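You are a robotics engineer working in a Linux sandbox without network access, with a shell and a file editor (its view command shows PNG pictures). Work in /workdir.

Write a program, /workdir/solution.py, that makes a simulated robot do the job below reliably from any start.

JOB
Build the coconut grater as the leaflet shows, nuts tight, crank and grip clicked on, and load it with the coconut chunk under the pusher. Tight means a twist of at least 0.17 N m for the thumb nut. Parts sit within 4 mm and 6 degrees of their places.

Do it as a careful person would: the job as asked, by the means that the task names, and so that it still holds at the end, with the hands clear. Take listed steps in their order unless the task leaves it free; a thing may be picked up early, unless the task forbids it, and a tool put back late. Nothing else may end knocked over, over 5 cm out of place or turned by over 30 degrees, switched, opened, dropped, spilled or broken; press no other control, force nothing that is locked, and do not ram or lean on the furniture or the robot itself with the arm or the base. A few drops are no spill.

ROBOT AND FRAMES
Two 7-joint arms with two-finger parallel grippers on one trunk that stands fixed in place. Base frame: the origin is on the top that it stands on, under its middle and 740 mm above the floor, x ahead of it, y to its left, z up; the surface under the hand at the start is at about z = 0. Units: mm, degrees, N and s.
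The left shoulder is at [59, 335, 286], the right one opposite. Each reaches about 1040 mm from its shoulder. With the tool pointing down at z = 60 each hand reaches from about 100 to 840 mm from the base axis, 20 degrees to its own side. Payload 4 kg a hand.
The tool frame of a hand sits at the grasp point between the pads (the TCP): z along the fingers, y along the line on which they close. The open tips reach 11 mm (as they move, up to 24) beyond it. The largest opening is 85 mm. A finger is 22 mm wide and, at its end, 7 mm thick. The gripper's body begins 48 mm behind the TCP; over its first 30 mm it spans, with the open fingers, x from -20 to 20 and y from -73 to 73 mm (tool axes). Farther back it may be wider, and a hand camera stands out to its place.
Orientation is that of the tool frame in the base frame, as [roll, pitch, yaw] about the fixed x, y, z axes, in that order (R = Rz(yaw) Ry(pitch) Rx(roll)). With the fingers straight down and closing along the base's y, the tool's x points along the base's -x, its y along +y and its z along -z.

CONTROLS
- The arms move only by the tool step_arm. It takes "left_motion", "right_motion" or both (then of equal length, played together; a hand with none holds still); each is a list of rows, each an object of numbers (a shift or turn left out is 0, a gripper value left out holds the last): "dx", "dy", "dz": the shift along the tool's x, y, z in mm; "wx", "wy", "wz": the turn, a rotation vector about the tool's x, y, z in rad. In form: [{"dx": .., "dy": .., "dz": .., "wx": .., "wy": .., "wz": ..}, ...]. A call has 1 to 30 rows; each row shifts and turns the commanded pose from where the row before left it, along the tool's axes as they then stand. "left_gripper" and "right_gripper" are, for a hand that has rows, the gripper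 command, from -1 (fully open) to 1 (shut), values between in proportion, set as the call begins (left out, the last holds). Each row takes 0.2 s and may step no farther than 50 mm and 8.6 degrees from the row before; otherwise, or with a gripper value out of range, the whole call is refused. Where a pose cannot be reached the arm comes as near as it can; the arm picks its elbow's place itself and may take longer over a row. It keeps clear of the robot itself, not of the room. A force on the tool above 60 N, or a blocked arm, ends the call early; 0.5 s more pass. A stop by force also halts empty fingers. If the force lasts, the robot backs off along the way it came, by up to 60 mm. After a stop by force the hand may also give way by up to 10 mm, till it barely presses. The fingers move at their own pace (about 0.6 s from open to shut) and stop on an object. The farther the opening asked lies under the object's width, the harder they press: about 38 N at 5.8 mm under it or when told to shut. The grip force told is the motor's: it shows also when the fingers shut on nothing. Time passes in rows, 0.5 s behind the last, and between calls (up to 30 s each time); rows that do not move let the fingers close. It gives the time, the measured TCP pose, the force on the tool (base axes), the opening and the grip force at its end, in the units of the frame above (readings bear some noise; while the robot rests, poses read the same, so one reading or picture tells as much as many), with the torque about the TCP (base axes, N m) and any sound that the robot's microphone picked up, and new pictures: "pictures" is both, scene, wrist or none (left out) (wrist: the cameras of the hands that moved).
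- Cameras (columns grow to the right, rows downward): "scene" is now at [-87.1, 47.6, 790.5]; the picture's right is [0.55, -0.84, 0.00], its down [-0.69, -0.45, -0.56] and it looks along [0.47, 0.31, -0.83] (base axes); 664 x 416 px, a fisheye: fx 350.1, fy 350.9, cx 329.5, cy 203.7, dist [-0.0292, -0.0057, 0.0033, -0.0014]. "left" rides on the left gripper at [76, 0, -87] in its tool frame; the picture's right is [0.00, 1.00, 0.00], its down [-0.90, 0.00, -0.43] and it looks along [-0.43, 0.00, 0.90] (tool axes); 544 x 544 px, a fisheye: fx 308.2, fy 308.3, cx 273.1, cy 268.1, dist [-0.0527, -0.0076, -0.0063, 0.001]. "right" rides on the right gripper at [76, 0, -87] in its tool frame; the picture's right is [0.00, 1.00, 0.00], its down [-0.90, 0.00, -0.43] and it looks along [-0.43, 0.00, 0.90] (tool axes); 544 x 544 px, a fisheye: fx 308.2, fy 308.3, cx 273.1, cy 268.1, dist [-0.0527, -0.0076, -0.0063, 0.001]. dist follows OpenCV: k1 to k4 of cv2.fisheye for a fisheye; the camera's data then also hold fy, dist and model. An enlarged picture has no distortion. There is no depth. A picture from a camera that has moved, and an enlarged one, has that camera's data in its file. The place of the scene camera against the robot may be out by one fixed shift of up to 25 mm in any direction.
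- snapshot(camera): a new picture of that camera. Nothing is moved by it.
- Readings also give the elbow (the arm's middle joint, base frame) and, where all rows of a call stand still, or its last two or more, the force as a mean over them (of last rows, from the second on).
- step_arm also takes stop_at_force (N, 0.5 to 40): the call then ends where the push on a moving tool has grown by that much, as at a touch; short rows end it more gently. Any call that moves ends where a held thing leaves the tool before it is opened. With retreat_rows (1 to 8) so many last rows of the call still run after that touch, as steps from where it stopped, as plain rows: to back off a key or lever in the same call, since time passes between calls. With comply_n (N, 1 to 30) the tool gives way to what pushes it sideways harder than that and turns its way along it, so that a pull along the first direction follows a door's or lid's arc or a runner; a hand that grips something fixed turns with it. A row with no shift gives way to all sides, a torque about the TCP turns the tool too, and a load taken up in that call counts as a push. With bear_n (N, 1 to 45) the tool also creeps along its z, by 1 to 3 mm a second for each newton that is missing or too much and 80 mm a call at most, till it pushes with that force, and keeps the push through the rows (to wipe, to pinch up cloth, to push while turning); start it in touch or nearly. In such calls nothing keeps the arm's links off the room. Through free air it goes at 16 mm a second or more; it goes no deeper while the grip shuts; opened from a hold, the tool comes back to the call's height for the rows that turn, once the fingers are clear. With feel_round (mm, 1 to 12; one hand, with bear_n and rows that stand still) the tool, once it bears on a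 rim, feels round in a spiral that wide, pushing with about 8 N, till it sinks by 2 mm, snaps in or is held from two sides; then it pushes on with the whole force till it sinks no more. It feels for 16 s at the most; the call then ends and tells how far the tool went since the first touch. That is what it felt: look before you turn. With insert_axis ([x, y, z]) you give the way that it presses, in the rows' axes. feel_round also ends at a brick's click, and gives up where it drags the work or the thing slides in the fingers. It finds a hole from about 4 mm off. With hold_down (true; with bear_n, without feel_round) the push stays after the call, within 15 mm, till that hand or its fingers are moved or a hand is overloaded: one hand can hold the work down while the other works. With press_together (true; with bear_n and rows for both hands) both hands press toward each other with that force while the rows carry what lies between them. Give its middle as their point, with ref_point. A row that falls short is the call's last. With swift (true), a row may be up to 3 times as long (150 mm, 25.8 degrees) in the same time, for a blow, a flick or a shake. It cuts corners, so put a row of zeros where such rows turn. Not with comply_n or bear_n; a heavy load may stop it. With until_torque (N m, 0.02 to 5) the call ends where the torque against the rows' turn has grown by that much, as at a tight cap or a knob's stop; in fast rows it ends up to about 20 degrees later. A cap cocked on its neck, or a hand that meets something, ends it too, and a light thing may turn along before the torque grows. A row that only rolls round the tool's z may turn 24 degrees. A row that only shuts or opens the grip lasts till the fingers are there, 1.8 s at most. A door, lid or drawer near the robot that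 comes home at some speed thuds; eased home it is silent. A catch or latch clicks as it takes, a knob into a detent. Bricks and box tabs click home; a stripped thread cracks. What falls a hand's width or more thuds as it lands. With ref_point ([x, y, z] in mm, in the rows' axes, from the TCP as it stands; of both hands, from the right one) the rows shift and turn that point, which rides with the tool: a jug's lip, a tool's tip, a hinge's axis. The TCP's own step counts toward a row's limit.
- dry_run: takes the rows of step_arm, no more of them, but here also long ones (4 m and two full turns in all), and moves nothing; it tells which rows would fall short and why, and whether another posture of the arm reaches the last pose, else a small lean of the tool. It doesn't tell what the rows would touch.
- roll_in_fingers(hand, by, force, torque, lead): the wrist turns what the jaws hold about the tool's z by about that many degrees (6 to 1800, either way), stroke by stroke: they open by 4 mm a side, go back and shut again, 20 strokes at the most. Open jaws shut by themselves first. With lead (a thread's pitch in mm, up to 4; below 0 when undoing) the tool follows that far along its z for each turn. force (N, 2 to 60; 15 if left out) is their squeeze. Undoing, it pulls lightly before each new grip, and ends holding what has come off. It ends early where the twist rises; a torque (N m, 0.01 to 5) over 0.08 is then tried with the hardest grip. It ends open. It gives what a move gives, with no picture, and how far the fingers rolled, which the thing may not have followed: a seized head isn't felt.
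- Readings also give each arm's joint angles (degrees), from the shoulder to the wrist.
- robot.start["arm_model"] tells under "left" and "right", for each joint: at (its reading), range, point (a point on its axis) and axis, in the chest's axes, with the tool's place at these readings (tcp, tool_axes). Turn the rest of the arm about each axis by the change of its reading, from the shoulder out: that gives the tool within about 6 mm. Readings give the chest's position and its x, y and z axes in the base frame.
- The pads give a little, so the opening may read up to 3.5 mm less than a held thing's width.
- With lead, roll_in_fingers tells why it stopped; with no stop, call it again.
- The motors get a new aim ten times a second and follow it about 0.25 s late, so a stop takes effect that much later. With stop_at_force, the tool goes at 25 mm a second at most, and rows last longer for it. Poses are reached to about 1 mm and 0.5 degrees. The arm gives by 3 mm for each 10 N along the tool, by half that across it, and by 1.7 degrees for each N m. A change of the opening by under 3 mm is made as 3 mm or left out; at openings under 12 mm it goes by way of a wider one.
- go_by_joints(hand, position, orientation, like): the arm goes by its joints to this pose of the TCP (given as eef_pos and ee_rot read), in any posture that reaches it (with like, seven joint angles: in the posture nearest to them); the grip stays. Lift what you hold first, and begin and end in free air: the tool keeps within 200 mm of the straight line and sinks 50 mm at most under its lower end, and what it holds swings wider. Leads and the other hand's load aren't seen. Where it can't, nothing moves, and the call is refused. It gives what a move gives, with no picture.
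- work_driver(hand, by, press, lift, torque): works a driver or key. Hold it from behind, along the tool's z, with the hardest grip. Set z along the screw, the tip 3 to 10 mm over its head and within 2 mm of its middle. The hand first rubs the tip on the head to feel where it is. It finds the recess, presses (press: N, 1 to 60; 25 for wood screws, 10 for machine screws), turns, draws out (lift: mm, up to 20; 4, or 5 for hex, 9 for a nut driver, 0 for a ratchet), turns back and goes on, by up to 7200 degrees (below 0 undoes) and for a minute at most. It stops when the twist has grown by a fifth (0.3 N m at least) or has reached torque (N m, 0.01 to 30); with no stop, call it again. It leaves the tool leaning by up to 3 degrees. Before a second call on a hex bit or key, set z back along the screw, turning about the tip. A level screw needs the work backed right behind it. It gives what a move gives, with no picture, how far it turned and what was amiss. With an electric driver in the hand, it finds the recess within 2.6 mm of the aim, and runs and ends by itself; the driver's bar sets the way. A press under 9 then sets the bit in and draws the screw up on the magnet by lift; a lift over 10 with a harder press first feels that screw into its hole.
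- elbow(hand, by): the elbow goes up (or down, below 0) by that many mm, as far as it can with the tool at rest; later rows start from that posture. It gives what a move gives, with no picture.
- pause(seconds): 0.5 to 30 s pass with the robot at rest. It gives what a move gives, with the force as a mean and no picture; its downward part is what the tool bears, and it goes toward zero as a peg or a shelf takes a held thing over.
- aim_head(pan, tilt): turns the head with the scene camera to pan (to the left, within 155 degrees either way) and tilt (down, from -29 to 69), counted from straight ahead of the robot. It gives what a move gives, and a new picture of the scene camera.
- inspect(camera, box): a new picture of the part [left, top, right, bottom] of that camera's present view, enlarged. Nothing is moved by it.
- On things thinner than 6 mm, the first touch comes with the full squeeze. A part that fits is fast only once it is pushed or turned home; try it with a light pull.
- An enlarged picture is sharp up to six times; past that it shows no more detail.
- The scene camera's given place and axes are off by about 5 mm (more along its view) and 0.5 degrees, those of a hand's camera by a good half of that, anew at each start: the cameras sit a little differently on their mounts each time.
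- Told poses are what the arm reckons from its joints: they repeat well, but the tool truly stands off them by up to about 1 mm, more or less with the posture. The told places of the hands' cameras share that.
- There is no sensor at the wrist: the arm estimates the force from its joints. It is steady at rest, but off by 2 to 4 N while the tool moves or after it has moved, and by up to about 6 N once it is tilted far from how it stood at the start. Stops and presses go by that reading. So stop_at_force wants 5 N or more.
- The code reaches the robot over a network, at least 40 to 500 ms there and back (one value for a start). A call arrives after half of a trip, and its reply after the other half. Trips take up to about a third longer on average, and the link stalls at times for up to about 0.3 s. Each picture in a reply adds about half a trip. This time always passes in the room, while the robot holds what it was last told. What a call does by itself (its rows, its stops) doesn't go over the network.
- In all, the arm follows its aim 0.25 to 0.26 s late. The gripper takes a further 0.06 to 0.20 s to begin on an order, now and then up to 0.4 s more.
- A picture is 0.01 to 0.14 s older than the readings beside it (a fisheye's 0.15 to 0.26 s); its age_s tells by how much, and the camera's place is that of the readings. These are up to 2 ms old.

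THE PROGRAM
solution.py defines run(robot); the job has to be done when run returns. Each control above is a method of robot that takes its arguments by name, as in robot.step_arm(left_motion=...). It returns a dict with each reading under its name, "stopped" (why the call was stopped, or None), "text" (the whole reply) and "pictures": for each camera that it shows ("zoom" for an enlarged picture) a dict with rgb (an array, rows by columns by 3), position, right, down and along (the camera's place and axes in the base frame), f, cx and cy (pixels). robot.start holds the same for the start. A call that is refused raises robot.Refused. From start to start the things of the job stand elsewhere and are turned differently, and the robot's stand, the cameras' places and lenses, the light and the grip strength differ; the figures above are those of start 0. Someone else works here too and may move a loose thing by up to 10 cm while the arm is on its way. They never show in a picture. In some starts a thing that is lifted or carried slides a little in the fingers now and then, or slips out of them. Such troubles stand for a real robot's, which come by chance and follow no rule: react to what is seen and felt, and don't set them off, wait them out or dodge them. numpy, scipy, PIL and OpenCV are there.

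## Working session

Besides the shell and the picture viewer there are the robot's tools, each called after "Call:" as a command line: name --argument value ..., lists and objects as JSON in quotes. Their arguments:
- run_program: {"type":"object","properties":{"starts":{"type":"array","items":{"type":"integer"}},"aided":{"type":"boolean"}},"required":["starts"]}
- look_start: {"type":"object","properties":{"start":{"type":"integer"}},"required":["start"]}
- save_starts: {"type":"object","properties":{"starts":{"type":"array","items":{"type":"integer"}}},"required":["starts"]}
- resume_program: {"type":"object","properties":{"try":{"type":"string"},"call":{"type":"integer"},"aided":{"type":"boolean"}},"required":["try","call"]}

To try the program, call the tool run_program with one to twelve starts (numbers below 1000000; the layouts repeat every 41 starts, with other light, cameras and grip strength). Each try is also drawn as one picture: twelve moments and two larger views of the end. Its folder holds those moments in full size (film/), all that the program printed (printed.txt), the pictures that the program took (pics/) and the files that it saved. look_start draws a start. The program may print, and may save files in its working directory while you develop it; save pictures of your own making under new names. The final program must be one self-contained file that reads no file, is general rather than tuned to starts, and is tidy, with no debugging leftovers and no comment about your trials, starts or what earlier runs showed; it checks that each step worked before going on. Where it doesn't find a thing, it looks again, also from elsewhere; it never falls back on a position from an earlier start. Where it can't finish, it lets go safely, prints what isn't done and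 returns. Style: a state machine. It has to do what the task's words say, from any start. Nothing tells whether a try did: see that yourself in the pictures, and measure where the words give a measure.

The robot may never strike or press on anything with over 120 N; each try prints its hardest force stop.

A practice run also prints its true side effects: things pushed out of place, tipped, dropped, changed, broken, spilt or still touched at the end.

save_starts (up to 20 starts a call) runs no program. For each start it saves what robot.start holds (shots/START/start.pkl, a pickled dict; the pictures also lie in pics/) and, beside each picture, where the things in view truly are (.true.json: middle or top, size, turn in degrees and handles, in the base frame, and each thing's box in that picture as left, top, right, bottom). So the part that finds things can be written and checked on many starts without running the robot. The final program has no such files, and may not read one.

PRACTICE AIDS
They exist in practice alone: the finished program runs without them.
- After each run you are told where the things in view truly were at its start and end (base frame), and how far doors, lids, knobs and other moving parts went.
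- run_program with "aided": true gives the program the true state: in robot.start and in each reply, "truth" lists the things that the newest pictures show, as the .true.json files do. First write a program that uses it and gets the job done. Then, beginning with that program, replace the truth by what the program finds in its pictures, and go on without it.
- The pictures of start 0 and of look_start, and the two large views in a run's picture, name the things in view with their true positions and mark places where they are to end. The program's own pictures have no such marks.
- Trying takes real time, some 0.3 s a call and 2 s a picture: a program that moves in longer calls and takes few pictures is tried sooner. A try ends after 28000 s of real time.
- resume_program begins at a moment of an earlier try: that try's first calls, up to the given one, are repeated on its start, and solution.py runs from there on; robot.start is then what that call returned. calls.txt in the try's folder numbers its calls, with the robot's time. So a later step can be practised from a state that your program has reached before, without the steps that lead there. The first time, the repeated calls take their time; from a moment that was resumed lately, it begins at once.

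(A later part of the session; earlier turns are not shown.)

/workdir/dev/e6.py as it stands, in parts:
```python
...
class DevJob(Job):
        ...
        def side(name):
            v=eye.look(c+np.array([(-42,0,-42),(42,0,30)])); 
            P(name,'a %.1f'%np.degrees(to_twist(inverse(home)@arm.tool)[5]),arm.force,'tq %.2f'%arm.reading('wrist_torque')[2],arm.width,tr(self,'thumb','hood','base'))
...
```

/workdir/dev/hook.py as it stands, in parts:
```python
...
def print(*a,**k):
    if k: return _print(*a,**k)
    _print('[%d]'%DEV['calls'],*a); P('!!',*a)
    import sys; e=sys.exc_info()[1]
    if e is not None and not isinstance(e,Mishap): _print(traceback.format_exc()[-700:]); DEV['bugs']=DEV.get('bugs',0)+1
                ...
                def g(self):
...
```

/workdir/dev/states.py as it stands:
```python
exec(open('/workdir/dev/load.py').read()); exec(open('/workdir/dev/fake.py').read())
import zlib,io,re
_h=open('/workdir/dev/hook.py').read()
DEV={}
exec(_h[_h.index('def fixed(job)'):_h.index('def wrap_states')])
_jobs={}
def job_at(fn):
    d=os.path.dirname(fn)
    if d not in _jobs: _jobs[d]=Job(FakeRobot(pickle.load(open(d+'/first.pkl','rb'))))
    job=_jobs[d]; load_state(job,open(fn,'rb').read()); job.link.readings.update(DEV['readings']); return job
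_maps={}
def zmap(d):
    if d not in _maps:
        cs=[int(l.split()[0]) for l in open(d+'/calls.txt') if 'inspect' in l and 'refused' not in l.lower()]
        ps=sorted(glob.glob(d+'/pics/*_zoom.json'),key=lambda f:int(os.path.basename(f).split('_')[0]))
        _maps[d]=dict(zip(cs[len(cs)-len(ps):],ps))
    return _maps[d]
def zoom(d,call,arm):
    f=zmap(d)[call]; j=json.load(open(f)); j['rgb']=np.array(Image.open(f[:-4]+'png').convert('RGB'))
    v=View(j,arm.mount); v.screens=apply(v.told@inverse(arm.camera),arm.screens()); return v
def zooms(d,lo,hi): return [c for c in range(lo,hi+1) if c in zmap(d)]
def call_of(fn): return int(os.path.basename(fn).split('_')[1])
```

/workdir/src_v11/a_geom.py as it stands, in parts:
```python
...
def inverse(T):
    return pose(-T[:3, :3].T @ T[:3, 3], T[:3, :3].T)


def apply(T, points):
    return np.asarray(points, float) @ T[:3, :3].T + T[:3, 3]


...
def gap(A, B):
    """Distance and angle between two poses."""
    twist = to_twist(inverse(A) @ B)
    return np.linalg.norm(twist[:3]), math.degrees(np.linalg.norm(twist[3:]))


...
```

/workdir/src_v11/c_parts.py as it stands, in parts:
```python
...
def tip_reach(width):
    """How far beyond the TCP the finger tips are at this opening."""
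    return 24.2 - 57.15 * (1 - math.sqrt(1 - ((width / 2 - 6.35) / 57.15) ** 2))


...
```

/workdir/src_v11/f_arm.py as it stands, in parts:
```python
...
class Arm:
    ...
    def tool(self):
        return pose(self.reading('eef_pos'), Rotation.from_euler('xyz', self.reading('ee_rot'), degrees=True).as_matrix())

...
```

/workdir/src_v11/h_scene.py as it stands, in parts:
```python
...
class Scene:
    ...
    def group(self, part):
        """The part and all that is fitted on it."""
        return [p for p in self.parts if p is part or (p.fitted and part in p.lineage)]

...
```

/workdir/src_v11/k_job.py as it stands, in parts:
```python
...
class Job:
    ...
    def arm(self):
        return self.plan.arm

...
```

```bash
cd /workdir && python3 dev/sheet.py 3 600 'runs/049_start16/film/11*' 'runs/049_start18/film/11*' 'runs/049_start26/film/11*' 'runs/049_start18/R186*' 'runs/049_start26/L093*' 'runs/049_start16/L160*'; dev/lg.sh 49 16 562 700 120 | grep -n "blob\|STUDY\|merit\|locate" | head -50; sed -n 175,364p src/i_choice.py
```

```text
6
4:[568 1199s] blob [ 381. -125.] 110 grip 0.44 err[ -12.3 -257.6 -8.6] y153.0 t123 #161
5:[569 1199s] blob [400. 114.] 23 grip 0.73 err[ 0.1 -0.9 -8.5] y153.0 t123 #162
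6:[572 1203s] blob [ 452. -125.] 134 grip 0.44 err[ 53. -254.8 -8.5] y153.0 t123 #163
7:[573 1203s] blob [ 380. -123.] 105 grip 0.47 err[ -20. -251. -8.5] y153.0 t123 #164
8:[574 1203s] blob [390. 120.] 64 grip 0.74 err[ 0.4 1.6 -8.4] y153.0 t123 #165
10:[586 1226s] blob [ 400. -243.] 2066 grip 0.13 err[ 46.1 -415.2 -8.6] y153.0 t123 #166
11:[587 1226s] blob [ 252. -163.] 1457 grip 0.11 err[ -84.6 -314. 2.6] y153.0 t123 #167
12:[588 1226s] blob [ 451. -123.] 127 grip 0.42 err[ 51.3 -257.7 -8.6] y153.0 t123 #168
13:[589 1226s] blob [ 380. -123.] 107 grip 0.51 err[ -19. -253.5 -8.6] y153.0 t123 #169
14:[590 1226s] blob [388. 120.] 70 grip 0.81 err[-0.6 1.8 -8.4] y153.0 t123 #170
15:[596 1240s] blob [ 265. -164.] 1413 grip 0.03 err[-172.7 -314.6 2.5] y153.0 t123 #171
16:[597 1240s] blob [ 383. -124.] 115 grip 0.54 err[ -5.7 -241. -8.5] y153.0 t123 #172
25:[612 1272s] blob [ 395. -231.] 2356 grip 0.30 err[ 58.3 -428. 2.6] y153.0 t123 #173
26:[613 1272s] blob [ 252. -153.] 1548 grip 0.04 err[-104.3 -252.2 -8.5] y153.0 t123 #174
27:[614 1272s] blob [ 382. -358.] 275 grip 0.40 err[ 17. -495. -8.5] y153.0 t123 #175
28:[615 1272s] blob [ 262. -304.] 194 grip 0.44 err[-124.7 -427. 2.5] y153.0 t123 #176
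29:[616 1272s] blob [ 451. -115.] 159 grip 0.24 err[ 57.1 -245.2 2.6] y153.0 t123 #177
30:[617 1272s] blob [ 379. -118.] 117 grip 0.34 err[ -14.4 -234.7 -8.5] y153.0 t123 #178
31:[627 1303s] blob [ 265. -153.] 1447 grip 0.04 err[ -99.2 -326.4 2.5] y153.0 t123 #179
32:[628 1303s] blob [ 395. -360.] 354 grip 0.45 err[ -42.5 -494.7 -8.6] y153.0 t123 #180
33:[629 1303s] blob [ 274. -305.] 162 grip 0.44 err[-118.8 -430.8 2.5] y153.0 t123 #181
34:[632 1309s] blob [398. 119.] 43 grip 0.75 err[-0.6 1.7 -8.4] y153.0 t123 #182
35:[635 1313s] blob [ 394. -243.] 2335 grip 0.62 err[ 59.1 -321.2 -8.5] y153.0 t123 #183
36:[636 1313s] blob [ 252. -156.] 1395 grip 0.02 err[ -97.2 -311.3 -8.5] y153.0 t123 #184
37:[637 1313s] blob [ 452. -121.] 119 grip 0.41 err[ 70.6 -248.1 -8.5] y153.0 t123 #185
38:[638 1313s] blob [ 380. -120.] 106 grip 0.46 err[ -20. -251.5 -8.5] y153.0 t123 #186
39:[639 1313s] blob [395. 117.] 69 grip 0.65 err[-0. -2.9 -8.5] y153.0 t123 #187
40:[645 1325s] blob [ 265. -158.] 1421 grip 0.09 err[-174.4 -321.3 2.5] y153.0 t123 #188
41:[646 1325s] blob [ 384. -121.] 121 grip 0.46 err[ -2.9 -247.9 -8.5] y153.0 t123 #189
42:[650 1334s] blob [599. 523.] 43 grip 0.32 err[186.9 365.9 -8.6] y153.0 t123 #190
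43:[651 1334s] blob [487. 212.] 38 grip 0.70 err[102.5 92.4 -8.5] y153.0 t123 #191
45:[651 1334s] STUDY 
46:[653 1338s] locate grip 0.28 d[ 0.1 -0.2 -0. ] r[ 0. -0. -1.8] err[102.6 91.4 -8.5] y153.0 t123 #192
47:[653 1338s] merit 0.35
48:[657 1348s] locate grip 0.28 d[-0.2 -1. 0. ] r[ 0. -0. 4.3] err[102.2 93.1 -8.5] y153.0 t123 #193
49:[657 1348s] merit 0.35
54:[664 1364s] blob [397. 122.] 35 grip 0.63 err[-1.7 1.4 -8.4] y153.0 t123 #194
56:[668 1370s] blob [397. 147.] 12 grip 0.39 err[-12.2 10.5 17.4] y153.0 t123 #195
57:[684 1411s] blob [ 401. -244.] 2101 grip 0.13 err[ 46.5 -407.4 -8.5] y153.0 t123 #196
58:[685 1411s] blob [ 254. -162.] 1511 grip 0.11 err[ -84.4 -313.8 2.5] y153.0 t123 #197
59:[686 1411s] blob [ 451. -123.] 125 grip 0.39 err[ 51.3 -257.7 -8.5] y153.0 t123 #198
60:[687 1411s] blob [ 380. -122.] 108 grip 0.48 err[ -4.6 -257. -8.6] y153.0 t123 #199
62:[698 1445s] blob [ 266. -163.] 1413 grip 0.03 err[-171.8 -314.5 2.5] y153.0 t123 #200
63:[699 1445s] blob [ 384. -123.] 109 grip 0.48 err[ -26.8 -243. 2.5] y153.0 t123 #201
    side, grasp = np.nonzero(tools[..., 2, 2] < 0.1)
    arcs = [[moved(T, offset) for offset in handle_arc(grip)] for T in tools[side, grasp]]
    paths = np.array([(arc[0] @ LOOK, *arc[::2], arc[-1] @ LOOK) for arc in arcs])
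    ways = Ways(grasps, paths, np.zeros(len(paths), int), turns[side], grasp)
    built = scene.built(crank).add(crank.pose, crank.kind.solids[:1])
    return ways.priced(grip, slice(1, 5), scene.around() + beside, built, (4, 0))


def free_places(scene, part):
    """Poses in which the part could lie on free patches of the table."""
    cells = GRID[::6, ::6][(scene.area & (GRID[..., 0] > 60))[::6, ::6]]
    solids = scene.around(part) + scene.workspace() + Solids(balls=[np.append(scene.due.middle, 90)] * (part is not scene.due))
    room = solids.clearance(cells[:, None] + np.array([10, 60, 150])[:, None] * Z, np.zeros(3), 200) - part.kind.shape.radius
    merit = np.where(room > 10, np.minimum(room, 85) - 0.06 * np.linalg.norm(cells - (340, 0, 0), axis=1), -np.inf)
    places = []
    for _ in range(3):
        if np.isfinite(merit.max()):
            cell = cells[merit.argmax()]
            merit[np.linalg.norm(cells - cell, axis=1) < 160] = -np.inf
            for rest in part.kind.rests:
                period = 360 / len(part.kind.symmetries) if abs(rest[2, 2]) > 0.99 else 360
                places += [pose(cell) @ turn(Z, yaw) @ rest for yaw in np.arange(0, period, 45)]
    return np.reshape(places, (-1, 4, 4))


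class Planner:
    """Finds the ways to handle one part."""

    def __init__(self, scene, part, arms):
        self.scene, self.part, self.arms = scene, part, arms
        self.due = part is scene.due
        self.later = scene.ahead(part)

    def other(self, arm):
        return self.arms[arm is self.arms[0]]

    def options(self, arm, ways):
        other = self.other(arm)
        return Options(arm, ways, self.scene.around(self.part) + self.scene.built(self.part) + arm_solids(other, other.rest))

    def at_grater(self, scene, arm, make_ways, steadied):
        """The options for work on the grater, on ways made to pass the other hand, which steadies it if that is asked."""
        part, other = scene.parts[self.scene.parts.index(self.part)], self.other(arm)
        helpers = steady_plans(scene, part, other)[::2] if steadied else [None]
        tried = []
        for helper in helpers or [None]:
            beside = arm_solids(other, other.rest, *((helper.first, helper.last) if helper else ()))
            ways = make_ways(beside)
            ways.prices += helper.price / 2 if helper else 0.0 if helpers else np.inf
            tried.append(Options(arm, ways, scene.around(part) + scene.built(part) + beside, helper))
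            if tried[-1].cheapest().min() < CRAMPED / 2:
                break
        return min(tried, key=lambda options: options.cheapest().min())

    def fittings(self, arm, grasps):
        """The options for fitting the part when it is due."""
        part = self.later.parts[self.scene.parts.index(self.part)]
        return self.at_grater(self.later, arm, partial(fit_ways, self.later, part, grasps), part.fastening == 'clicks')

    def swing_plans(self):
        """Ways to lead the crank round, the best first."""
        plans = [plan for arm in self.arms for plan in self.at_grater(self.scene, arm, partial(swing_ways, self.scene), True).plans()]
        return sorted(plans, key=lambda plan: plan.price + plan.arm.resting)

    def penalties(self, arm):
        """For each grasp, a price for the times that it has failed with this arm."""
        return np.array([FAILURE_PRICE * sum(side == arm.side and g is grasp for side, g in self.part.failures)
                         for grasp in self.part.kind.grasps])

    def stops(self):
        """Poses to set the part down in, the price of going on from each, and the prices of each arm and grasp there."""
        grasps, places = self.part.kind.grasps, free_places(self.scene, self.part)
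        ways = table_ways(self.scene, self.part, grasps, places)
        there = np.array([self.options(arm, ways).cheapest(len(places)) for arm in self.arms])
        fitting = np.array([self.fittings(arm, grasps).cheapest() + self.penalties(arm) for arm in self.arms])
        fitting = fitting if self.due else np.minimum(fitting, 40)
        onward = SET_DOWN_PRICE + (there + fitting).min((0, 2))
        again = (there + onward[:, None]).min(1, keepdims=True, initial=np.inf)
        return places, SET_DOWN_PRICE + (there + np.minimum(fitting, again)).min((0, 2)), there

    def fetchings(self):
        ways = table_ways(self.scene, self.part, self.part.kind.grasps)
        return [self.options(arm, ways) for arm in self.arms]

    def fetch_price(self):
        return min(options.cheapest().min() for options in self.fetchings())

    def fetch_plans(self):
        """Ways to fetch the part from which the job can go on, the best first."""
        fetchings, plans = self.fetchings(), []
        for fetch in fetchings:
            fetch.price += self.penalties(fetch.arm)[fetch.grasp] + (0.0 if self.other(fetch.arm).resting else 0.7)
            if self.part is self.scene.base:
                plans += fetch.plans()
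            elif self.due and len(fetch.path):
                fitting, onward = self.fittings(fetch.arm, self.part.kind.grasps), np.full(len(fetch.path), np.inf)
                for k in np.intersect1d(fetch.grasp, fitting.grasp):
                    a, b = fetch.grasp == k, fitting.grasp == k
                    onward[a] = (effort(fetch.last[a], fitting.first[b]) + fitting.price[b]).min(1)
                plans += fetch.plans(onward)
        cramped = min((plan.price for plan in plans), default=np.inf) > CRAMPED
        if cramped and not self.part.fitted and any(len(fetch.path) for fetch in fetchings):
            _, onward, there = self.stops()
            for fetch, prices in zip(fetchings, there):
                plans += fetch.plans((prices + onward[:, None]).min(0, initial=np.inf)[fetch.grasp])
                if self.due and self.part.upset and np.isfinite(onward).any():
                    plans += fetch.plans(TUMBLE_PRICE - 20 * fetch.ways.paths[fetch.path, 1, 2, 2])
        return sorted(plans, key=lambda plan: plan.price)

    def carry_plans(self, arm, grasp):
        """Ways to fit or set down the part that the arm holds, the best first."""
        plans = self.fittings(arm, [grasp]).plans() if self.due and grasp.fitting else []
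        if not plans or plans[0].price > CRAMPED / 2 + SET_DOWN_PRICE:
            places, onward, _ = self.stops()
            for fall in (0, 7, 15):
                ways = table_ways(self.scene, self.part, [grasp], shift(0, 0, fall) @ places)
                ways.paths = ways.paths[:, ::-1]
                putting = self.options(arm, ways)
                plans += putting.plans(np.minimum(onward, 2 * TUMBLE_PRICE)[putting.place], places)
                if plans:
                    break
            if len(places) and self.part.upset and all(plan.price > TUMBLE_PRICE for plan in plans):
                ways, spots = tumble_ways(self.scene, self.part, grasp, places[0, :3, 3] * (1, 1, 0))
                plans += self.options(arm, ways).plans(TUMBLE_PRICE, spots)
        return sorted(plans, key=lambda plan: plan.price)


def building_price(scene, arms, base):
    """The price of the hardest sideways fitting with the base at that pose, were no loose part in the way."""
    scene = scene.ahead(scene.base)
    scene.move(scene.base, base)
    for part in scene.parts[1:]:
        part.pose = None
    worst = 0.0
    for part in scene.parts[:0:-1]:
        if abs((part.host.ideal[:3, :3] @ part.way)[2]) < 0.5 and np.isfinite(worst):
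            planner = Planner(scene, part, arms)
            worst = max(worst, min(planner.fittings(arm, part.kind.grasps).cheapest().min() for arm in arms))
    return worst


def better_base(scene, arms):
    """A pose close by for the base, if the grater can hardly be built where it stands."""
    base = scene.base
    best, least = None, building_price(scene, arms, base.pose) - SET_DOWN_PRICE
    if least < CRAMPED - SET_DOWN_PRICE:
        return None
    poses = np.array([moved(base.pose @ turn(Z, yaw), reach * level(way)) for yaw in (0, 12, -12, 24, -24)
                      for reach, way in [(0, 0)] + [(r, w) for r in (20, 40) for w in range(0, 360, 45)]])
    fixed = scene.furniture + scene.clutter
    sides = np.array([(40, -140, 40, 0), (200, 0, 80, 0), (230, 0, 200, 0)])
    room = sum(fixed.clearance(placed(point[None], poses), np.zeros(1), 90) for point in sides)
    paths = np.stack([np.tile(base.pose, (len(poses), 1, 1)), poses], 1)
    plate = cover(base.kind.solids[:1], np.eye(4))
    room -= np.where(room_for(paths, plate, fixed) > 2, 0, np.inf) + 25 * (room_for(paths, plate, scene.around()) < 2)
    for T in poses[np.argsort(-room)[:8]]:
        price = building_price(scene, arms, T)
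        if price < least:
            best, least = T, price
    return best


def in_the_way(scene, goal):
    """The loose parts that the base would run into on its way to that pose."""
    path, plate = np.array([[scene.base.pose, goal]]), cover(scene.base.kind.solids[:1], np.eye(4))
    return [part for part in scene.parts if not part.fitted and room_for(path, plate, scene.solids(lambda p: p is part))[0] < 2]


def cornered(scene, part, arms):
    """Tells whether the grater, as it grows, will shut in a part that is still easy to take."""
    later = scene.ahead(part)
    then = Planner(later, later.parts[scene.parts.index(part)], arms).fetch_price()
    part.checked = then < CRAMPED or part.moves >= 2
    return not part.checked and Planner(scene, part, arms).fetch_price() + SET_DOWN_PRICE < then


def blockers(scene, part, arms):
    """The loose parts that stand near a part or its seat: first those whose removal alone makes way."""
    def distance(other):
        return min(np.linalg.norm((other.middle - point)[:2]) for point in (part.middle, part.target[:3, 3] - 60 * part.inward))

    near = sorted((p for p in scene.parts if not p.fitted and p is not part and p.moves < 3 and distance(p) < 200), key=distance)
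    for other in near:
        trial = scene.ahead(part)
        trial.parts[scene.parts.index(other)].pose = None
        if Planner(trial, trial.due, arms).fetch_plans():
            yield other
    yield from (other for other in near if not other.moves)
```

View /workdir/pics/a.jpg

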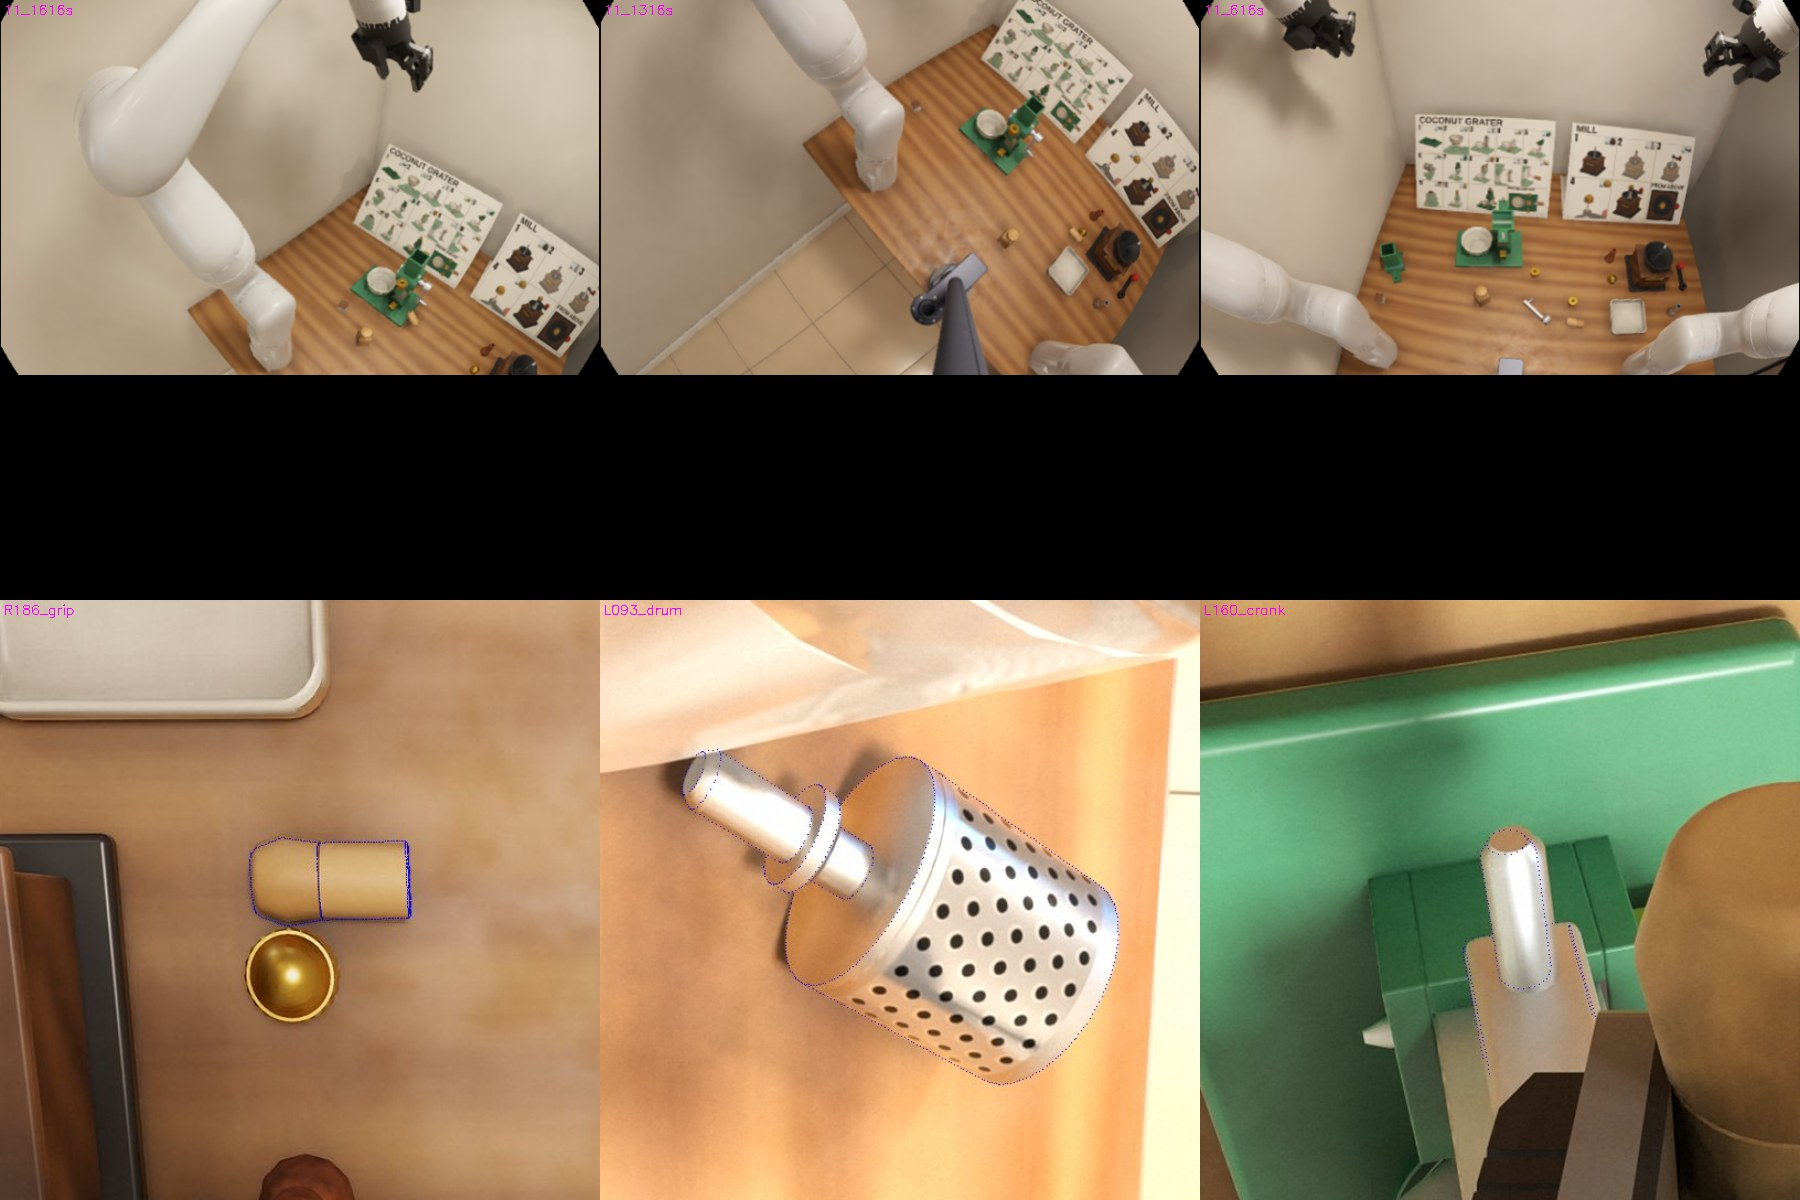

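```bash
cd /workdir && cat > dev/t55.py <<'EOF'
exec(open('/workdir/dev/states.py').read())
np.set_printoptions(precision=0,suppress=True,linewidth=200)
for d in sorted(glob.glob('runs/04[589]_start*'))+sorted(glob.glob('runs/05*_start*')):
    if len(sys.argv)>1 and not any(a in d for a in sys.argv[1:]): continue
    lines=open(d+'/log.txt').read().split('\n'); state=''
    for i,l in enumerate(lines):
        m=re.match(r'\[(\d+) \d+s\] ([A-Z_]+) ([a-z ]*?) ?(left|right|$)',l)
        if m: state,part=m.group(2),m.group(3)
        if 'held thing left' in l or 'has left the fingers' in l:
            c=int(l[1:].split()[0]); fs=[f for f in sorted(glob.glob(d+'/state_*.pkl')) if call_of(f)>=c]
            try:
                job=job_at(fs[0]); pos=job.arm.tool[:3,3]; name=part.split()[-1]; rest=None
                for f in fs[1:4]:
                    job=job_at(f)
                    ts=[t for t in job.link.readings.get('truth',[]) if t['name'].endswith(name) and 'top' not in t['name'] and 'mill' not in t['name']]
                    if ts and 'SEARCH' not in f and call_of(f)>c+2: rest=min(ts,key=lambda t:np.linalg.norm(np.array(t['centre'])[:2]-pos[:2])); break
                print(d[5:].ljust(12),c,state.ljust(8),name.ljust(7),pos,'->',rest and (np.array(rest['centre']),rest['tilt'],'%.0f'%np.linalg.norm(np.array(rest['centre'])[:2]-pos[:2])))
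            except Exception as e: print(d,c,state,part,'?',str(e)[:40])
EOF
OMP_NUM_THREADS=1 python3 dev/t55.py; sed -n 130,218p src/h_scene.py; sed -n 95,183p src/f_arm.py
```

```text
045_start10  127 LIFT     pin     [398.  22.  64.] -> (array([410.,  60.,   9.]), 0, '39')
045_start10  800 ALIGN    grip    [465. 154. 174.] -> None
045_start11  384 CARRY    nut     [298.  54. 300.] -> (array([334., -34.,  11.]), 72, '95')
045_start13  260 LIFT     nut     [476. 196. 186.] -> (array([489., 210.,  12.]), 90, '20')
045_start14  178 LIFT     pin     [194.  18. 206.] -> (array([113., -81.,   9.]), 0, '128')
045_start16  151 LIFT     bowl    [458. 447. 168.] -> (array([452., 459.,  21.]), 0, '14')
045_start22  623 CARRY    grip    [344.   4. 316.] -> (array([565.,  89.,  11.]), 87, '237')
045_start5   495 LIFT     crank   [306.  47. 185.] -> (array([349.,  -9.,  11.]), 88, '71')
045_start5   512 LIFT     crank   [384. -12.  60.] -> (array([351.,  -9.,  11.]), 88, '33')
045_start5   604 CARRY    grip    [218.  90. 246.] -> (array([230.,  86.,  23.]), 180, '13')
045_start6   211 CARRY    pin     [302.   4. 138.] -> (array([269., -79.,   9.]), 90, '89')
045_start6   720 CARRY    grip    [370. -14. 181.] -> (array([229., -90.,  11.]), 87, '160')
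048_start16  406 LIFT     nut     [225.  57. 192.] -> None
048_start18  171 CARRY    post    [503. 208. 209.] -> (array([513., 144.,  14.]), 90, '65')
048_start6   536 LIFT     crank   [453. -37. 200.] -> (array([350.,   5.,  11.]), 88, '111')
049_start16  557 INSERT   grip    [417.  92.  97.] -> (array([391., 128.,  20.]), 123, '45')
049_start18  241 LIFT     drum    [509.  64. 116.] -> (array([505.,  74.,  46.]), 0, '10')
049_start18  619 CARRY    grip    [ 361. -107.  392.] -> (array([ 353., -156.,   11.]), 87, '50')
049_start20  167 LIFT     cradle  [174. 207.  66.] -> (array([171., 232.,  35.]), 0, '25')
049_start20  212 CARRY    drum    [ 333. -110.  216.] -> (array([  85., -166.,   25.]), 90, '254')
049_start20  262 LIFT     drum    [ 117. -191.  210.] -> (array([ 143., -192.,   25.]), 90, '26')
049_start21  239 CARRY    hood    [265. 182. 261.] -> (array([229., 194.,  39.]), 0, '38')
049_start23  389 LIFT     nut     [322. 137. 151.] -> (array([305., 126.,  11.]), 72, '21')
049_start23  405 LIFT     nut     [291. 118. 127.] -> (array([291., 112.,  12.]), 90, '6')
049_start26  141 LIFT     pin     [457. -51.  60.] -> (array([457., -82.,   9.]), 0, '31')
049_start26  208 CARRY    drum    [152.  62. 216.] -> (array([   1., -263.,   25.]), 90, '358')
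        return self.parts[-1].host

    @property
    def grip(self):
        return self.parts[-3]

    @property
    def due(self):
        return next((part for part in self.parts if not part.fitted), None)

    def furnish(self, ys, fronts):
        """Sets up the walls beside the table, the leaflets that lean at its back, the stand, and a bar to winding round it."""
        left, right = ys[-1] + 8, ys[0] + 5
        self.furniture = Solids().add(np.eye(4), [
            box((-900, left, -100), (1100, left + 200, 1600)), box((-900, right - 200, -100), (1100, right, 1600)),
            box((fronts.max() + 190, -900, -100), (1200, 900, 1600)), box((-900, -30, 0), (0, 30, 900))]) + STAND
        for span in np.array_split(np.arange(len(ys)), min(len(ys), 6)):
            self.furniture.add(shift(fronts[span].min() + 3) @ turn(Y, 26.6),
                               [box((0, ys[span[0]] - 15, -20), (120, ys[span[-1]] + 15, 300))])
        x, y = GRID[..., 0], GRID[..., 1]
        self.area = (y > right + 20) & (y < left - 16) & (x < np.interp(y, ys, fronts) - 8) & (x > -20)
        depths = 30 + (np.median(fronts) - 30) * np.array([0.25, 0.75])
        self.lookouts = [np.array([x, y, 20]) for k, y in enumerate(np.linspace(left - 155, right + 150, 4))
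                         for x in np.roll(depths, k)]

    def sort_clutter(self):
        """Takes the parts that have been found off the map of heights; the rest of it is clutter."""
        cells = GRID[::3, ::3].reshape(-1, 1, 3) + np.array([8, 30, 55])[:, None] * Z
        near = self.solids(lambda part: part.known).clearance(cells, np.zeros(3)) < 22
        self.heights[near.reshape(self.heights.shape)] = 0
        self.clutter = Solids().add(np.eye(4), boxes_round(self.heights))
        for decoy in self.decoys:
            self.clutter.add(decoy.pose, decoy.kind.solids)

    def solids(self, chosen):
        solids = Solids()
        for part in self.parts:
            if part.pose is not None and part.held is None and chosen(part):
                solids.add(part.pose, part.kind.solids)
        return solids

    def around(self, but=None):
        """All that stands round the grater."""
        return self.furniture + self.clutter + self.solids(lambda p: not p.fitted and p is not but)

    def built(self, but=None):
        return self.solids(lambda p: p.fitted and but not in p.lineage)

    def workspace(self):
        """The room that the grater will take, with that for sliding in the pin, the crank and its grip."""
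        return Solids().add(self.base.pose, [box((-95, -60, 0), (95, 60, 60)), box((-5, -150, 0), (85, 70, 280)),
                                             box((85, -45, 0), (230, 45, 280))])

    def group(self, part):
        """The part and all that is fitted on it."""
        return [p for p in self.parts if p is part or (p.fitted and part in p.lineage)]

    def appearance(self, part):
        """The part's kind, in the shape that it has with all that is fitted on it."""
        group = self.group(part)
        if len(group) == 1:
            return part.kind
        pieces = [piece.placed(inverse(part.pose) @ p.pose) for p in group for piece in p.kind.shape.pieces]
        return replace(part.kind, shape=Shape(pieces))

    def move(self, part, T):
        if part.pose is not None:
            for p in self.group(part)[1:]:
                p.pose = T @ inverse(part.pose) @ p.pose
        part.pose = T

    def ahead(self, part):
        """A copy of the scene as it will be when that part is due."""
        scene = copy.copy(self)
        scene.parts = [copy.copy(p) for p in self.parts]
        for k, p in enumerate(scene.parts[1:], 1):
            p.host = scene.parts[self.parts.index(p.host)]
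            if k < self.parts.index(part) and not p.fitted:
                p.pose, p.fitted, p.held = p.target, True, None
        return scene

    def screened(self, view, *shown):
        """The view, knowing that parts near the ones shown may hide them."""
        near = [p for p in self.parts if p.known and p not in shown and np.linalg.norm(p.middle - shown[0].middle) < 260]
        twin = copy.copy(view)
        twin.screens = np.concatenate([view.screens] + [apply(p.pose, p.kind.shape.triangles) for p in near])
        return twin


            rows = []
            for T in poses[first:first + 30]:
                twist = to_twist(inverse(self.aim) @ T).round(7)
                rows.append(dict(zip(('dx', 'dy', 'dz', 'wx', 'wy', 'wz'), twist.tolist())))
                self.aim = T
            stopped = self.link.call('step_arm', **{f'{self.side}_motion': rows}, **options)['stopped']
            if stopped:
                self.aim = self.tool
                return stopped
        return None

    def glide(self, *targets, stride=28.0, width=None):
        """Goes through free air, straight from target to target."""
        poses = [T for A, B in zip((self.aim, *targets), targets) for T in eased(A, B, stride)]
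        stopped = self.follow(poses + poses[-1:], width)
        if stopped or gap(self.tool, targets[-1])[0] > 4:
            self.aim = self.tool
            raise Mishap(f'the {self.side} arm did not get through')

    def feel(self, target, force, stride=5.0):
        """Goes slowly toward the target; tells whether something stopped it."""
        return bool(self.follow(paced(self.aim, target, stride), stop_at_force=force))

    def set_jaws(self, width):
        self.follow([self.aim] * 3, width)

    def back_out(self):
        """Goes gently back along the way that the hand came in by."""
        self.aim, targets, self.way_out = self.tool, self.way_out, []
        return not any(self.feel(target, 25) for target in targets)

    def go(self, goal, more_legs=0):
        """Goes straight to a posture by the joints, in legs so short that the robot keeps to that way."""
        start, self.balked = self.joints, None
        count = math.ceil((np.abs(goal - start) / np.radians((40, 40, 40, 40, 40, 40, 80))).max()) + more_legs
        for joints in np.linspace(start, goal, count + 1)[1:]:
            T = self.tool_at(joints)
            angles = Rotation.from_matrix(T[:3, :3]).as_euler('xyz', degrees=True)
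            try:
                stopped = self.link.call('go_by_joints', hand=self.side, position=T[:3, 3].tolist(),
                                         orientation=angles.tolist(), like=np.degrees(joints).tolist())['stopped']
            except self.link.robot.Refused:
                self.balked = joints
                return False
            self.aim = self.tool
            if stopped:
                raise Mishap(f'the {self.side} arm was stopped on its way')
            if np.abs(self.joints - joints).max() > 0.2:
                return False
        return True

    def look(self, points):
        """An enlarged picture that holds these points."""
        self.lens.pose = self.tool @ self.camera @ self.mount
        pixels = np.clip(self.lens.project(points), 0, self.lens.size - 1)
        side = int(np.clip(np.ptp(pixels, axis=0).max() + 24, 110, self.lens.size.min()))
        corner = np.clip((pixels.min(0) + pixels.max(0) - side) // 2, 0, self.lens.size - side).astype(int)
        reply = self.link.call('inspect', camera=self.side, box=[*corner.tolist(), *(corner + side).tolist()])
        return self.view(reply['pictures']['zoom'])

    def look_wide(self):
        return self.view(self.link.call('snapshot', camera=self.side)['pictures'][self.side])

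    def view(self, picture):
        view = View(picture, self.mount)
        view.screens = apply(self.tool, self.screens())
        return view

    def calibrate(self):
        """Finds how the camera sits on the hand from where it sees the open pads, with their rubber faces."""
        width, self.mount = float(self.reading('grip_width')), np.eye(4)
        views = [self.look(apply(self.tool, pad.vertices)) for pad in pads(width)]
        shape, camera = Shape(pads(width, (0.4, 1.95, 7.1))), views[0].told
        for view in views:
            view.screens = np.zeros((0, 3, 3))
        seen, _ = locate(views, shape, self.tool, (2.5, 2.5, 4.5, 0, 0, 0), camera, seeds=5)
        local = inverse(camera) @ self.tool
        sights = [(view, shape, lambda values: camera @ from_twist(values) @ local) for view in views]
        error, score = fit(sights, (3, 3, 5, 0.005, 0.005, 0.005), (0.7, 0.5, 0.35, 0.35),
                           to_twist(inverse(camera) @ seen @ inverse(local)))
        if score > 0.6:
            self.mount = inverse(from_twist(error))
        return score > 0.6


class Mishap(Exception):
    """Something did not go as planned."""
```

```bash
cd /workdir && cat > dev/t56.py <<'EOF'
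exec(open('/workdir/dev/states.py').read())
np.set_printoptions(precision=1,suppress=True,linewidth=200)
for d in sorted(glob.glob(sys.argv[2])):
    log=open(d+'/log.txt').read()
    for m in re.finditer(r'\[(\d+) (\d+)s\] LIFT ([a-z ]+) \n',log):
        if sys.argv[1] not in m.group(3) or (sys.argv[1]=='crank' and 'grip' in m.group(3)): continue
        c=int(m.group(1)); out=[]; first=None
        for f in sorted(glob.glob(d+'/state_*.pkl')):
            if call_of(f)<=c: continue
            try: job=job_at(f)
            except Exception: break
            part=job.part
            if part.held is None: break
            if first is None: first=part.held; g=inverse(first); out.append('%s depth %.1f at %s dir %s'%(job.arm.side[0],tip_reach(job.arm.width)-apply(first,part.kind.shape.middle)[2],apply(g,(0,0,tip_reach(job.arm.width)-6)),g[:3,2]))
            st=f.split('_')[-1][:-4]
            if st in('STEADY','INSERT','CLICK','RECOVER'): out.append('%s%+.0fs w%.1f z%+.1f %.0fd'%(st[:3],job.link.readings['time']-int(m.group(2)),job.arm.width,(apply(part.held,part.kind.shape.middle)-apply(first,part.kind.shape.middle))[2],gap(first,part.held)[1]))
            if st in('RELEASE','CHOOSE') or len(out)>4: break
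        print(d[5:].replace('start',''),' | '.join(out))
EOF
OMP_NUM_THREADS=1 python3 dev/t56.py grip 'runs/04[89]_start*' | cut -c1-210; grep -n "'grip': Kind" -A9 src/c_parts.py; sed -n 1,34p src/c_parts.py; sed -n 60,110p src/c_parts.py
```

```text
048_1 l depth 8.6 at [-0.6 -0.6 14.8] dir [-0.  -1.  -0.3] | REC+10s w19.9 z-0.2 0d | REC+10s w19.9 z+0.1 0d | REC+10s w19.9 z+0.1 1d | REC+10s w19.9 z+0.1 1d
048_12 r depth 10.1 at [-0.   0.3 13.8] dir [ 0.  -0.9 -0.5] | STE+10s w20.5 z+0.2 0d | INS+32s w20.5 z+0.0 1d | CLI+37s w20.5 z+0.0 1d
048_16 l depth 7.9 at [ 0.6  0.7 15.9] dir [ 0.  -0.9 -0.4]
048_17 r depth 5.6 at [-0.5 -0.3 16.4] dir [-0.  1.  0.]
048_17 r depth 9.5 at [ 0.7  0.3 14.9] dir [-0.  -0.9 -0.5] | STE+9s w20.6 z+0.3 0d | INS+28s w20.6 z+0.1 1d | REC+32s w20.6 z+0.1 1d | STE+49s w20.6 z-0.1 1d
048_18 r depth 9.3 at [ 0.   0.4 15.1] dir [ 0.  -0.9 -0.5]
048_2 l depth 9.0 at [ 0.8  0.9 15. ] dir [ 0.  -0.9 -0.5] | REC+16s w21.3 z+0.1 0d | REC+46s w21.3 z+0.3 1d | REC+77s w21.3 z+0.6 1d | REC+93s w21.3 z+0.8 1d
048_4 l depth 5.8 at [-0.2 -0.2 15.4] dir [0. 1. 0.]
048_4 r depth 9.1 at [-0.2  0.2 16.1] dir [ 0.  -0.9 -0.5] | STE+10s w21.3 z+0.4 0d | INS+32s w21.3 z+0.2 0d | CLI+38s w21.3 z+0.2 0d
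048_6 r depth 10.0 at [-0.2  0.1 14.5] dir [-0.  -0.9 -0.5] | STE+11s w20.7 z+0.1 0d | INS+32s w20.7 z+0.0 0d | REC+36s w20.7 z+0.0 0d | STE+55s w20.7 z-0.3 0d
048_7 r depth 9.4 at [ 1.  -1.  13.2] dir [ 0.  -1.  -0.3] | STE+14s w20.1 z+0.0 1d | INS+31s w20.1 z-0.0 0d | CLI+37s w20.1 z-0.0 0d
048_8 r depth 5.9 at [ 0.1 -0.1 15.5] dir [-0.  1.  0.]
048_8 r depth 9.1 at [-0.2  1.1 14.4] dir [ 0.  -0.9 -0.5] | STE+12s w20.9 z-0.9 1d | INS+30s w20.9 z-1.2 1d | CLI+36s w20.9 z-1.2 1d
049_0 r depth 8.5 at [-0.5 -0.6 15.2] dir [ 0.  -1.  -0.3] | STE+19s w20.0 z-0.2 1d | INS+38s w20.0 z-0.3 1d | CLI+43s w20.0 z-0.3 1d
049_16 r depth 8.1 at [ 0.2 -0.1 15.2] dir [-0.  -1.  -0.3] | STE+12s w20.1 z-0.0 0d | INS+30s w20.1 z-0.6 4d | REC+32s w0.0 z-0.6 4d
049_18 r depth 8.7 at [ 0.4 -0.9 15.3] dir [ 0.  -1.  -0.3] | REC+10s w0.0 z-0.0 0d
049_19 l depth 9.5 at [ 0.  -1.4 14.4] dir [-0.  -1.  -0.3] | STE+17s w20.3 z+0.3 0d | INS+40s w20.3 z-0.3 1d | CLI+47s w20.3 z-0.3 1d
049_2 l depth 9.2 at [ 0.3 -1.  13.8] dir [-0.  -1.  -0.3]
049_2 r depth 8.1 at [-0.6  1.9 14.9] dir [-0.  -0.9 -0.5] | STE+12s w20.8 z+0.4 0d | INS+31s w20.8 z+0.1 0d | REC+35s w20.8 z+0.1 0d | STE+54s w20.8 z+0.0 1d
049_20 r depth 6.1 at [ 0.9  0.1 16.3] dir [ 0.  1. -0.]
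049_20 r depth 9.8 at [-0.2 -0.  14.9] dir [-0.  -0.9 -0.5] | STE+11s w21.1 z+0.4 0d | INS+32s w21.1 z+0.5 1d | CLI+38s w21.1 z+0.5 1d
049_21 r depth 10.3 at [ 0.  -2.2 14.2] dir [ 0.  -1.  -0.3] | STE+7s w20.1 z-0.3 0d | INS+26s w20.1 z-0.6 1d | CLI+32s w20.1 z-0.6 1d
049_23 r depth 9.5 at [-0.7  0.3 15. ] dir [-0.  -0.9 -0.5] | STE+15s w20.8 z+0.1 1d | INS+35s w20.8 z+0.5 0d | CLI+41s w20.8 z+0.5 0d
049_24 r depth 9.4 at [-0.2 -1.4 14.8] dir [-0.  -1.  -0.3] | STE+13s w20.8 z-0.2 0d | INS+31s w20.8 z-0.1 1d | CLI+37s w20.8 z-0.1 1d
049_9 r depth 8.5 at [-0.6 -0.4 14.4] dir [ 0.  -1.  -0.3] | STE+16s w19.9 z+0.3 1d | REC+29s w19.9 z+0.2 0d | STE+43s w19.9 z+0.2 0d | INS+60s w19.9 z-0.0 0d
242:        'grip': Kind(
243-            'crank grip', [('wood', 0)], 0.8,
244-            Shape([lathe([(0, 20), (4.3, 20), (4.3, 1.5), (5.9, 0), (10.1, 0), (10.6, 0.5), (10.6, 25.7), (12.1, 36.2),
245-                          (9.5, 43.8), (8.3, 45.1), (0, 45.1)]), seam(10.65, 25.7)]),
246-            [rod(11, 0, 28), rod(12, 28, 45)], about_z(24),
247-            grasps((0, 0, 14.5), -Y, X, 21, 8.5, (15, 30, 45), best_tilt=30, side_cost=1.5) + all_round((0, 0, 16), X, 21, 6)
248-            + all_round((0, 0, 22.5), Z, 45, 4, 360, 2),
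249-            [(0, -1, -0.04), -Z, Z], turned=True),
250-        'chunk': Kind(
251-            'coconut chunk', [('white', 0), ('brown', 20.7)], 0.88,
# ----------------------------------------------------------------------------
# The gripper and the parts of the kit, each in a frame of its own.
# ----------------------------------------------------------------------------

OPEN = 85.0


def tip_reach(width):
    """How far beyond the TCP the finger tips are at this opening."""
    return 24.2 - 57.15 * (1 - math.sqrt(1 - ((width / 2 - 6.35) / 57.15) ** 2))


def pads(width, layers=(0.4, 7.1)):
    """The pads, in slabs between these distances from the opening."""
    tip = tip_reach(width)
    side = [(11, tip - 37.6)] + [(6 + 5 * math.cos(a), tip - 5 + 5 * math.sin(a)) for a in np.linspace(0, np.pi / 2, 6)]
    side += [(-x, z) for x, z in side[::-1]]
    faces = [sign * (width / 2 + np.array(pair)) for sign in (1, -1) for pair in zip(layers, layers[1:])]
    return [loft([[(0, inner, tip - 15)] * len(side), [(x, inner, z) for x, z in side],
                  [(x, outer, z) for x, z in side], [(0, outer, tip - 15)] * len(side)]) for inner, outer in faces]


def linkage(width):
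    """Triangles round all of the gripper but its pads: what it hides from its own camera."""
    tip, face = tip_reach(width), width / 2
    pieces = [block((-11.5, -42, -100), (11.5, 42, -48))]
    for sign in (1, -1):
        sections = [(8, face + 7, face + 14, tip - 6), (9, face + 7, face + 14, tip - 37),
                    (15, face - 1, face + 31, tip - 39), (20, 5, 72, -78)]
        rings = [[(x, sign * a, z), (-x, sign * a, z), (-x, sign * b, z), (x, sign * b, z)] for x, a, b, z in sections]
        pieces.append(loft([[np.mean(rings[0], 0)] * 4, *rings, [np.mean(rings[-1], 0)] * 4]))
    return np.concatenate([p.vertices[p.faces] for p in pieces])




def grasps(point, fingers, closing, width, depth, tilts=(0,), spare=14.0, cost=0.0, best_tilt=0.0, side_cost=0.0, fitting=True):
    """Grasps that put a point of the part between the pads, depth mm from their tips.

    The tool is tilted about the closing line, and its camera is on either side, on one of them at an extra cost.
    """
    found = []
    for tilt in tilts:
        z = turn(closing, tilt)[:3, :3] @ fingers
        tip = np.add(point, z * (depth - 6 * abs(math.sin(math.radians(tilt)))))
        for side in (1, -1):
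            tool = tool_pose(tip - z * tip_reach(width), z, side * np.cross(closing, z))
            price = cost + (abs(tilt - best_tilt) / 25) ** 1.5 + (side_cost if side > 0 else 0)
            found.append(Grasp(tool, width, min(width + spare, OPEN), price, fitting))
    return found


def all_round(point, closing, width, depth=7.0, step=22.5, cost=0.0):
    """Grasps for setting a part down, from every side round a closing line."""
    first = unit(np.cross(closing, X if abs(closing[0]) < 0.5 else Y))
    return [grasp for angle in np.arange(0, 360, step) for grasp in
            grasps(point, turn(closing, angle)[:3, :3] @ first, closing, width, depth, cost=cost + 1, fitting=False)]


def shaft_grasps():
    """The drum's shaft, held aslant with a corner of the pads next to the collar."""
    found = []
    for tilt, cost in ((45, 0), (35, 0.6), (55, 0.3), (65, 1.0), (25, 2.0), (75, 2.5), (90, 3.0)):
        z = turn(Y, tilt)[:3, :3] @ -Z
        x = np.cross(Y, z)
        corner = np.array([0, 0, 75.3]) - 6 * x * np.sign(-x[2])
        for side in (1, -1):
            found.append(Grasp(tool_pose(corner + z * (5 - tip_reach(12)), z, side * x), 12, 32, cost))
    return found


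def about_z(count):
    return [turn(Z, 360 * k / count) for k in range(count)]


def half_circle(radius, z, side):
    t = np.linspace(0, np.pi, 17)
    return np.stack([radius * np.cos(t), z + side * radius * np.sin(t)], 1)


def housing(z, side):
    """The half pipe of the cradle or the hood, with its notched end wall."""
    notch = ([(7, z + side * 6.5 * k / 4) for k in range(4)] + [(7 - 14 * k / 8, z + side * 6.5) for k in range(9)]
             + [(-7, z + side * 6.5 * k / 4) for k in (3, 2, 1, 0)])
    rings = [[(-28, *inner), (22, *inner), (22, *edge), (28, *edge), (28, *outer), (-28, *outer)]
```

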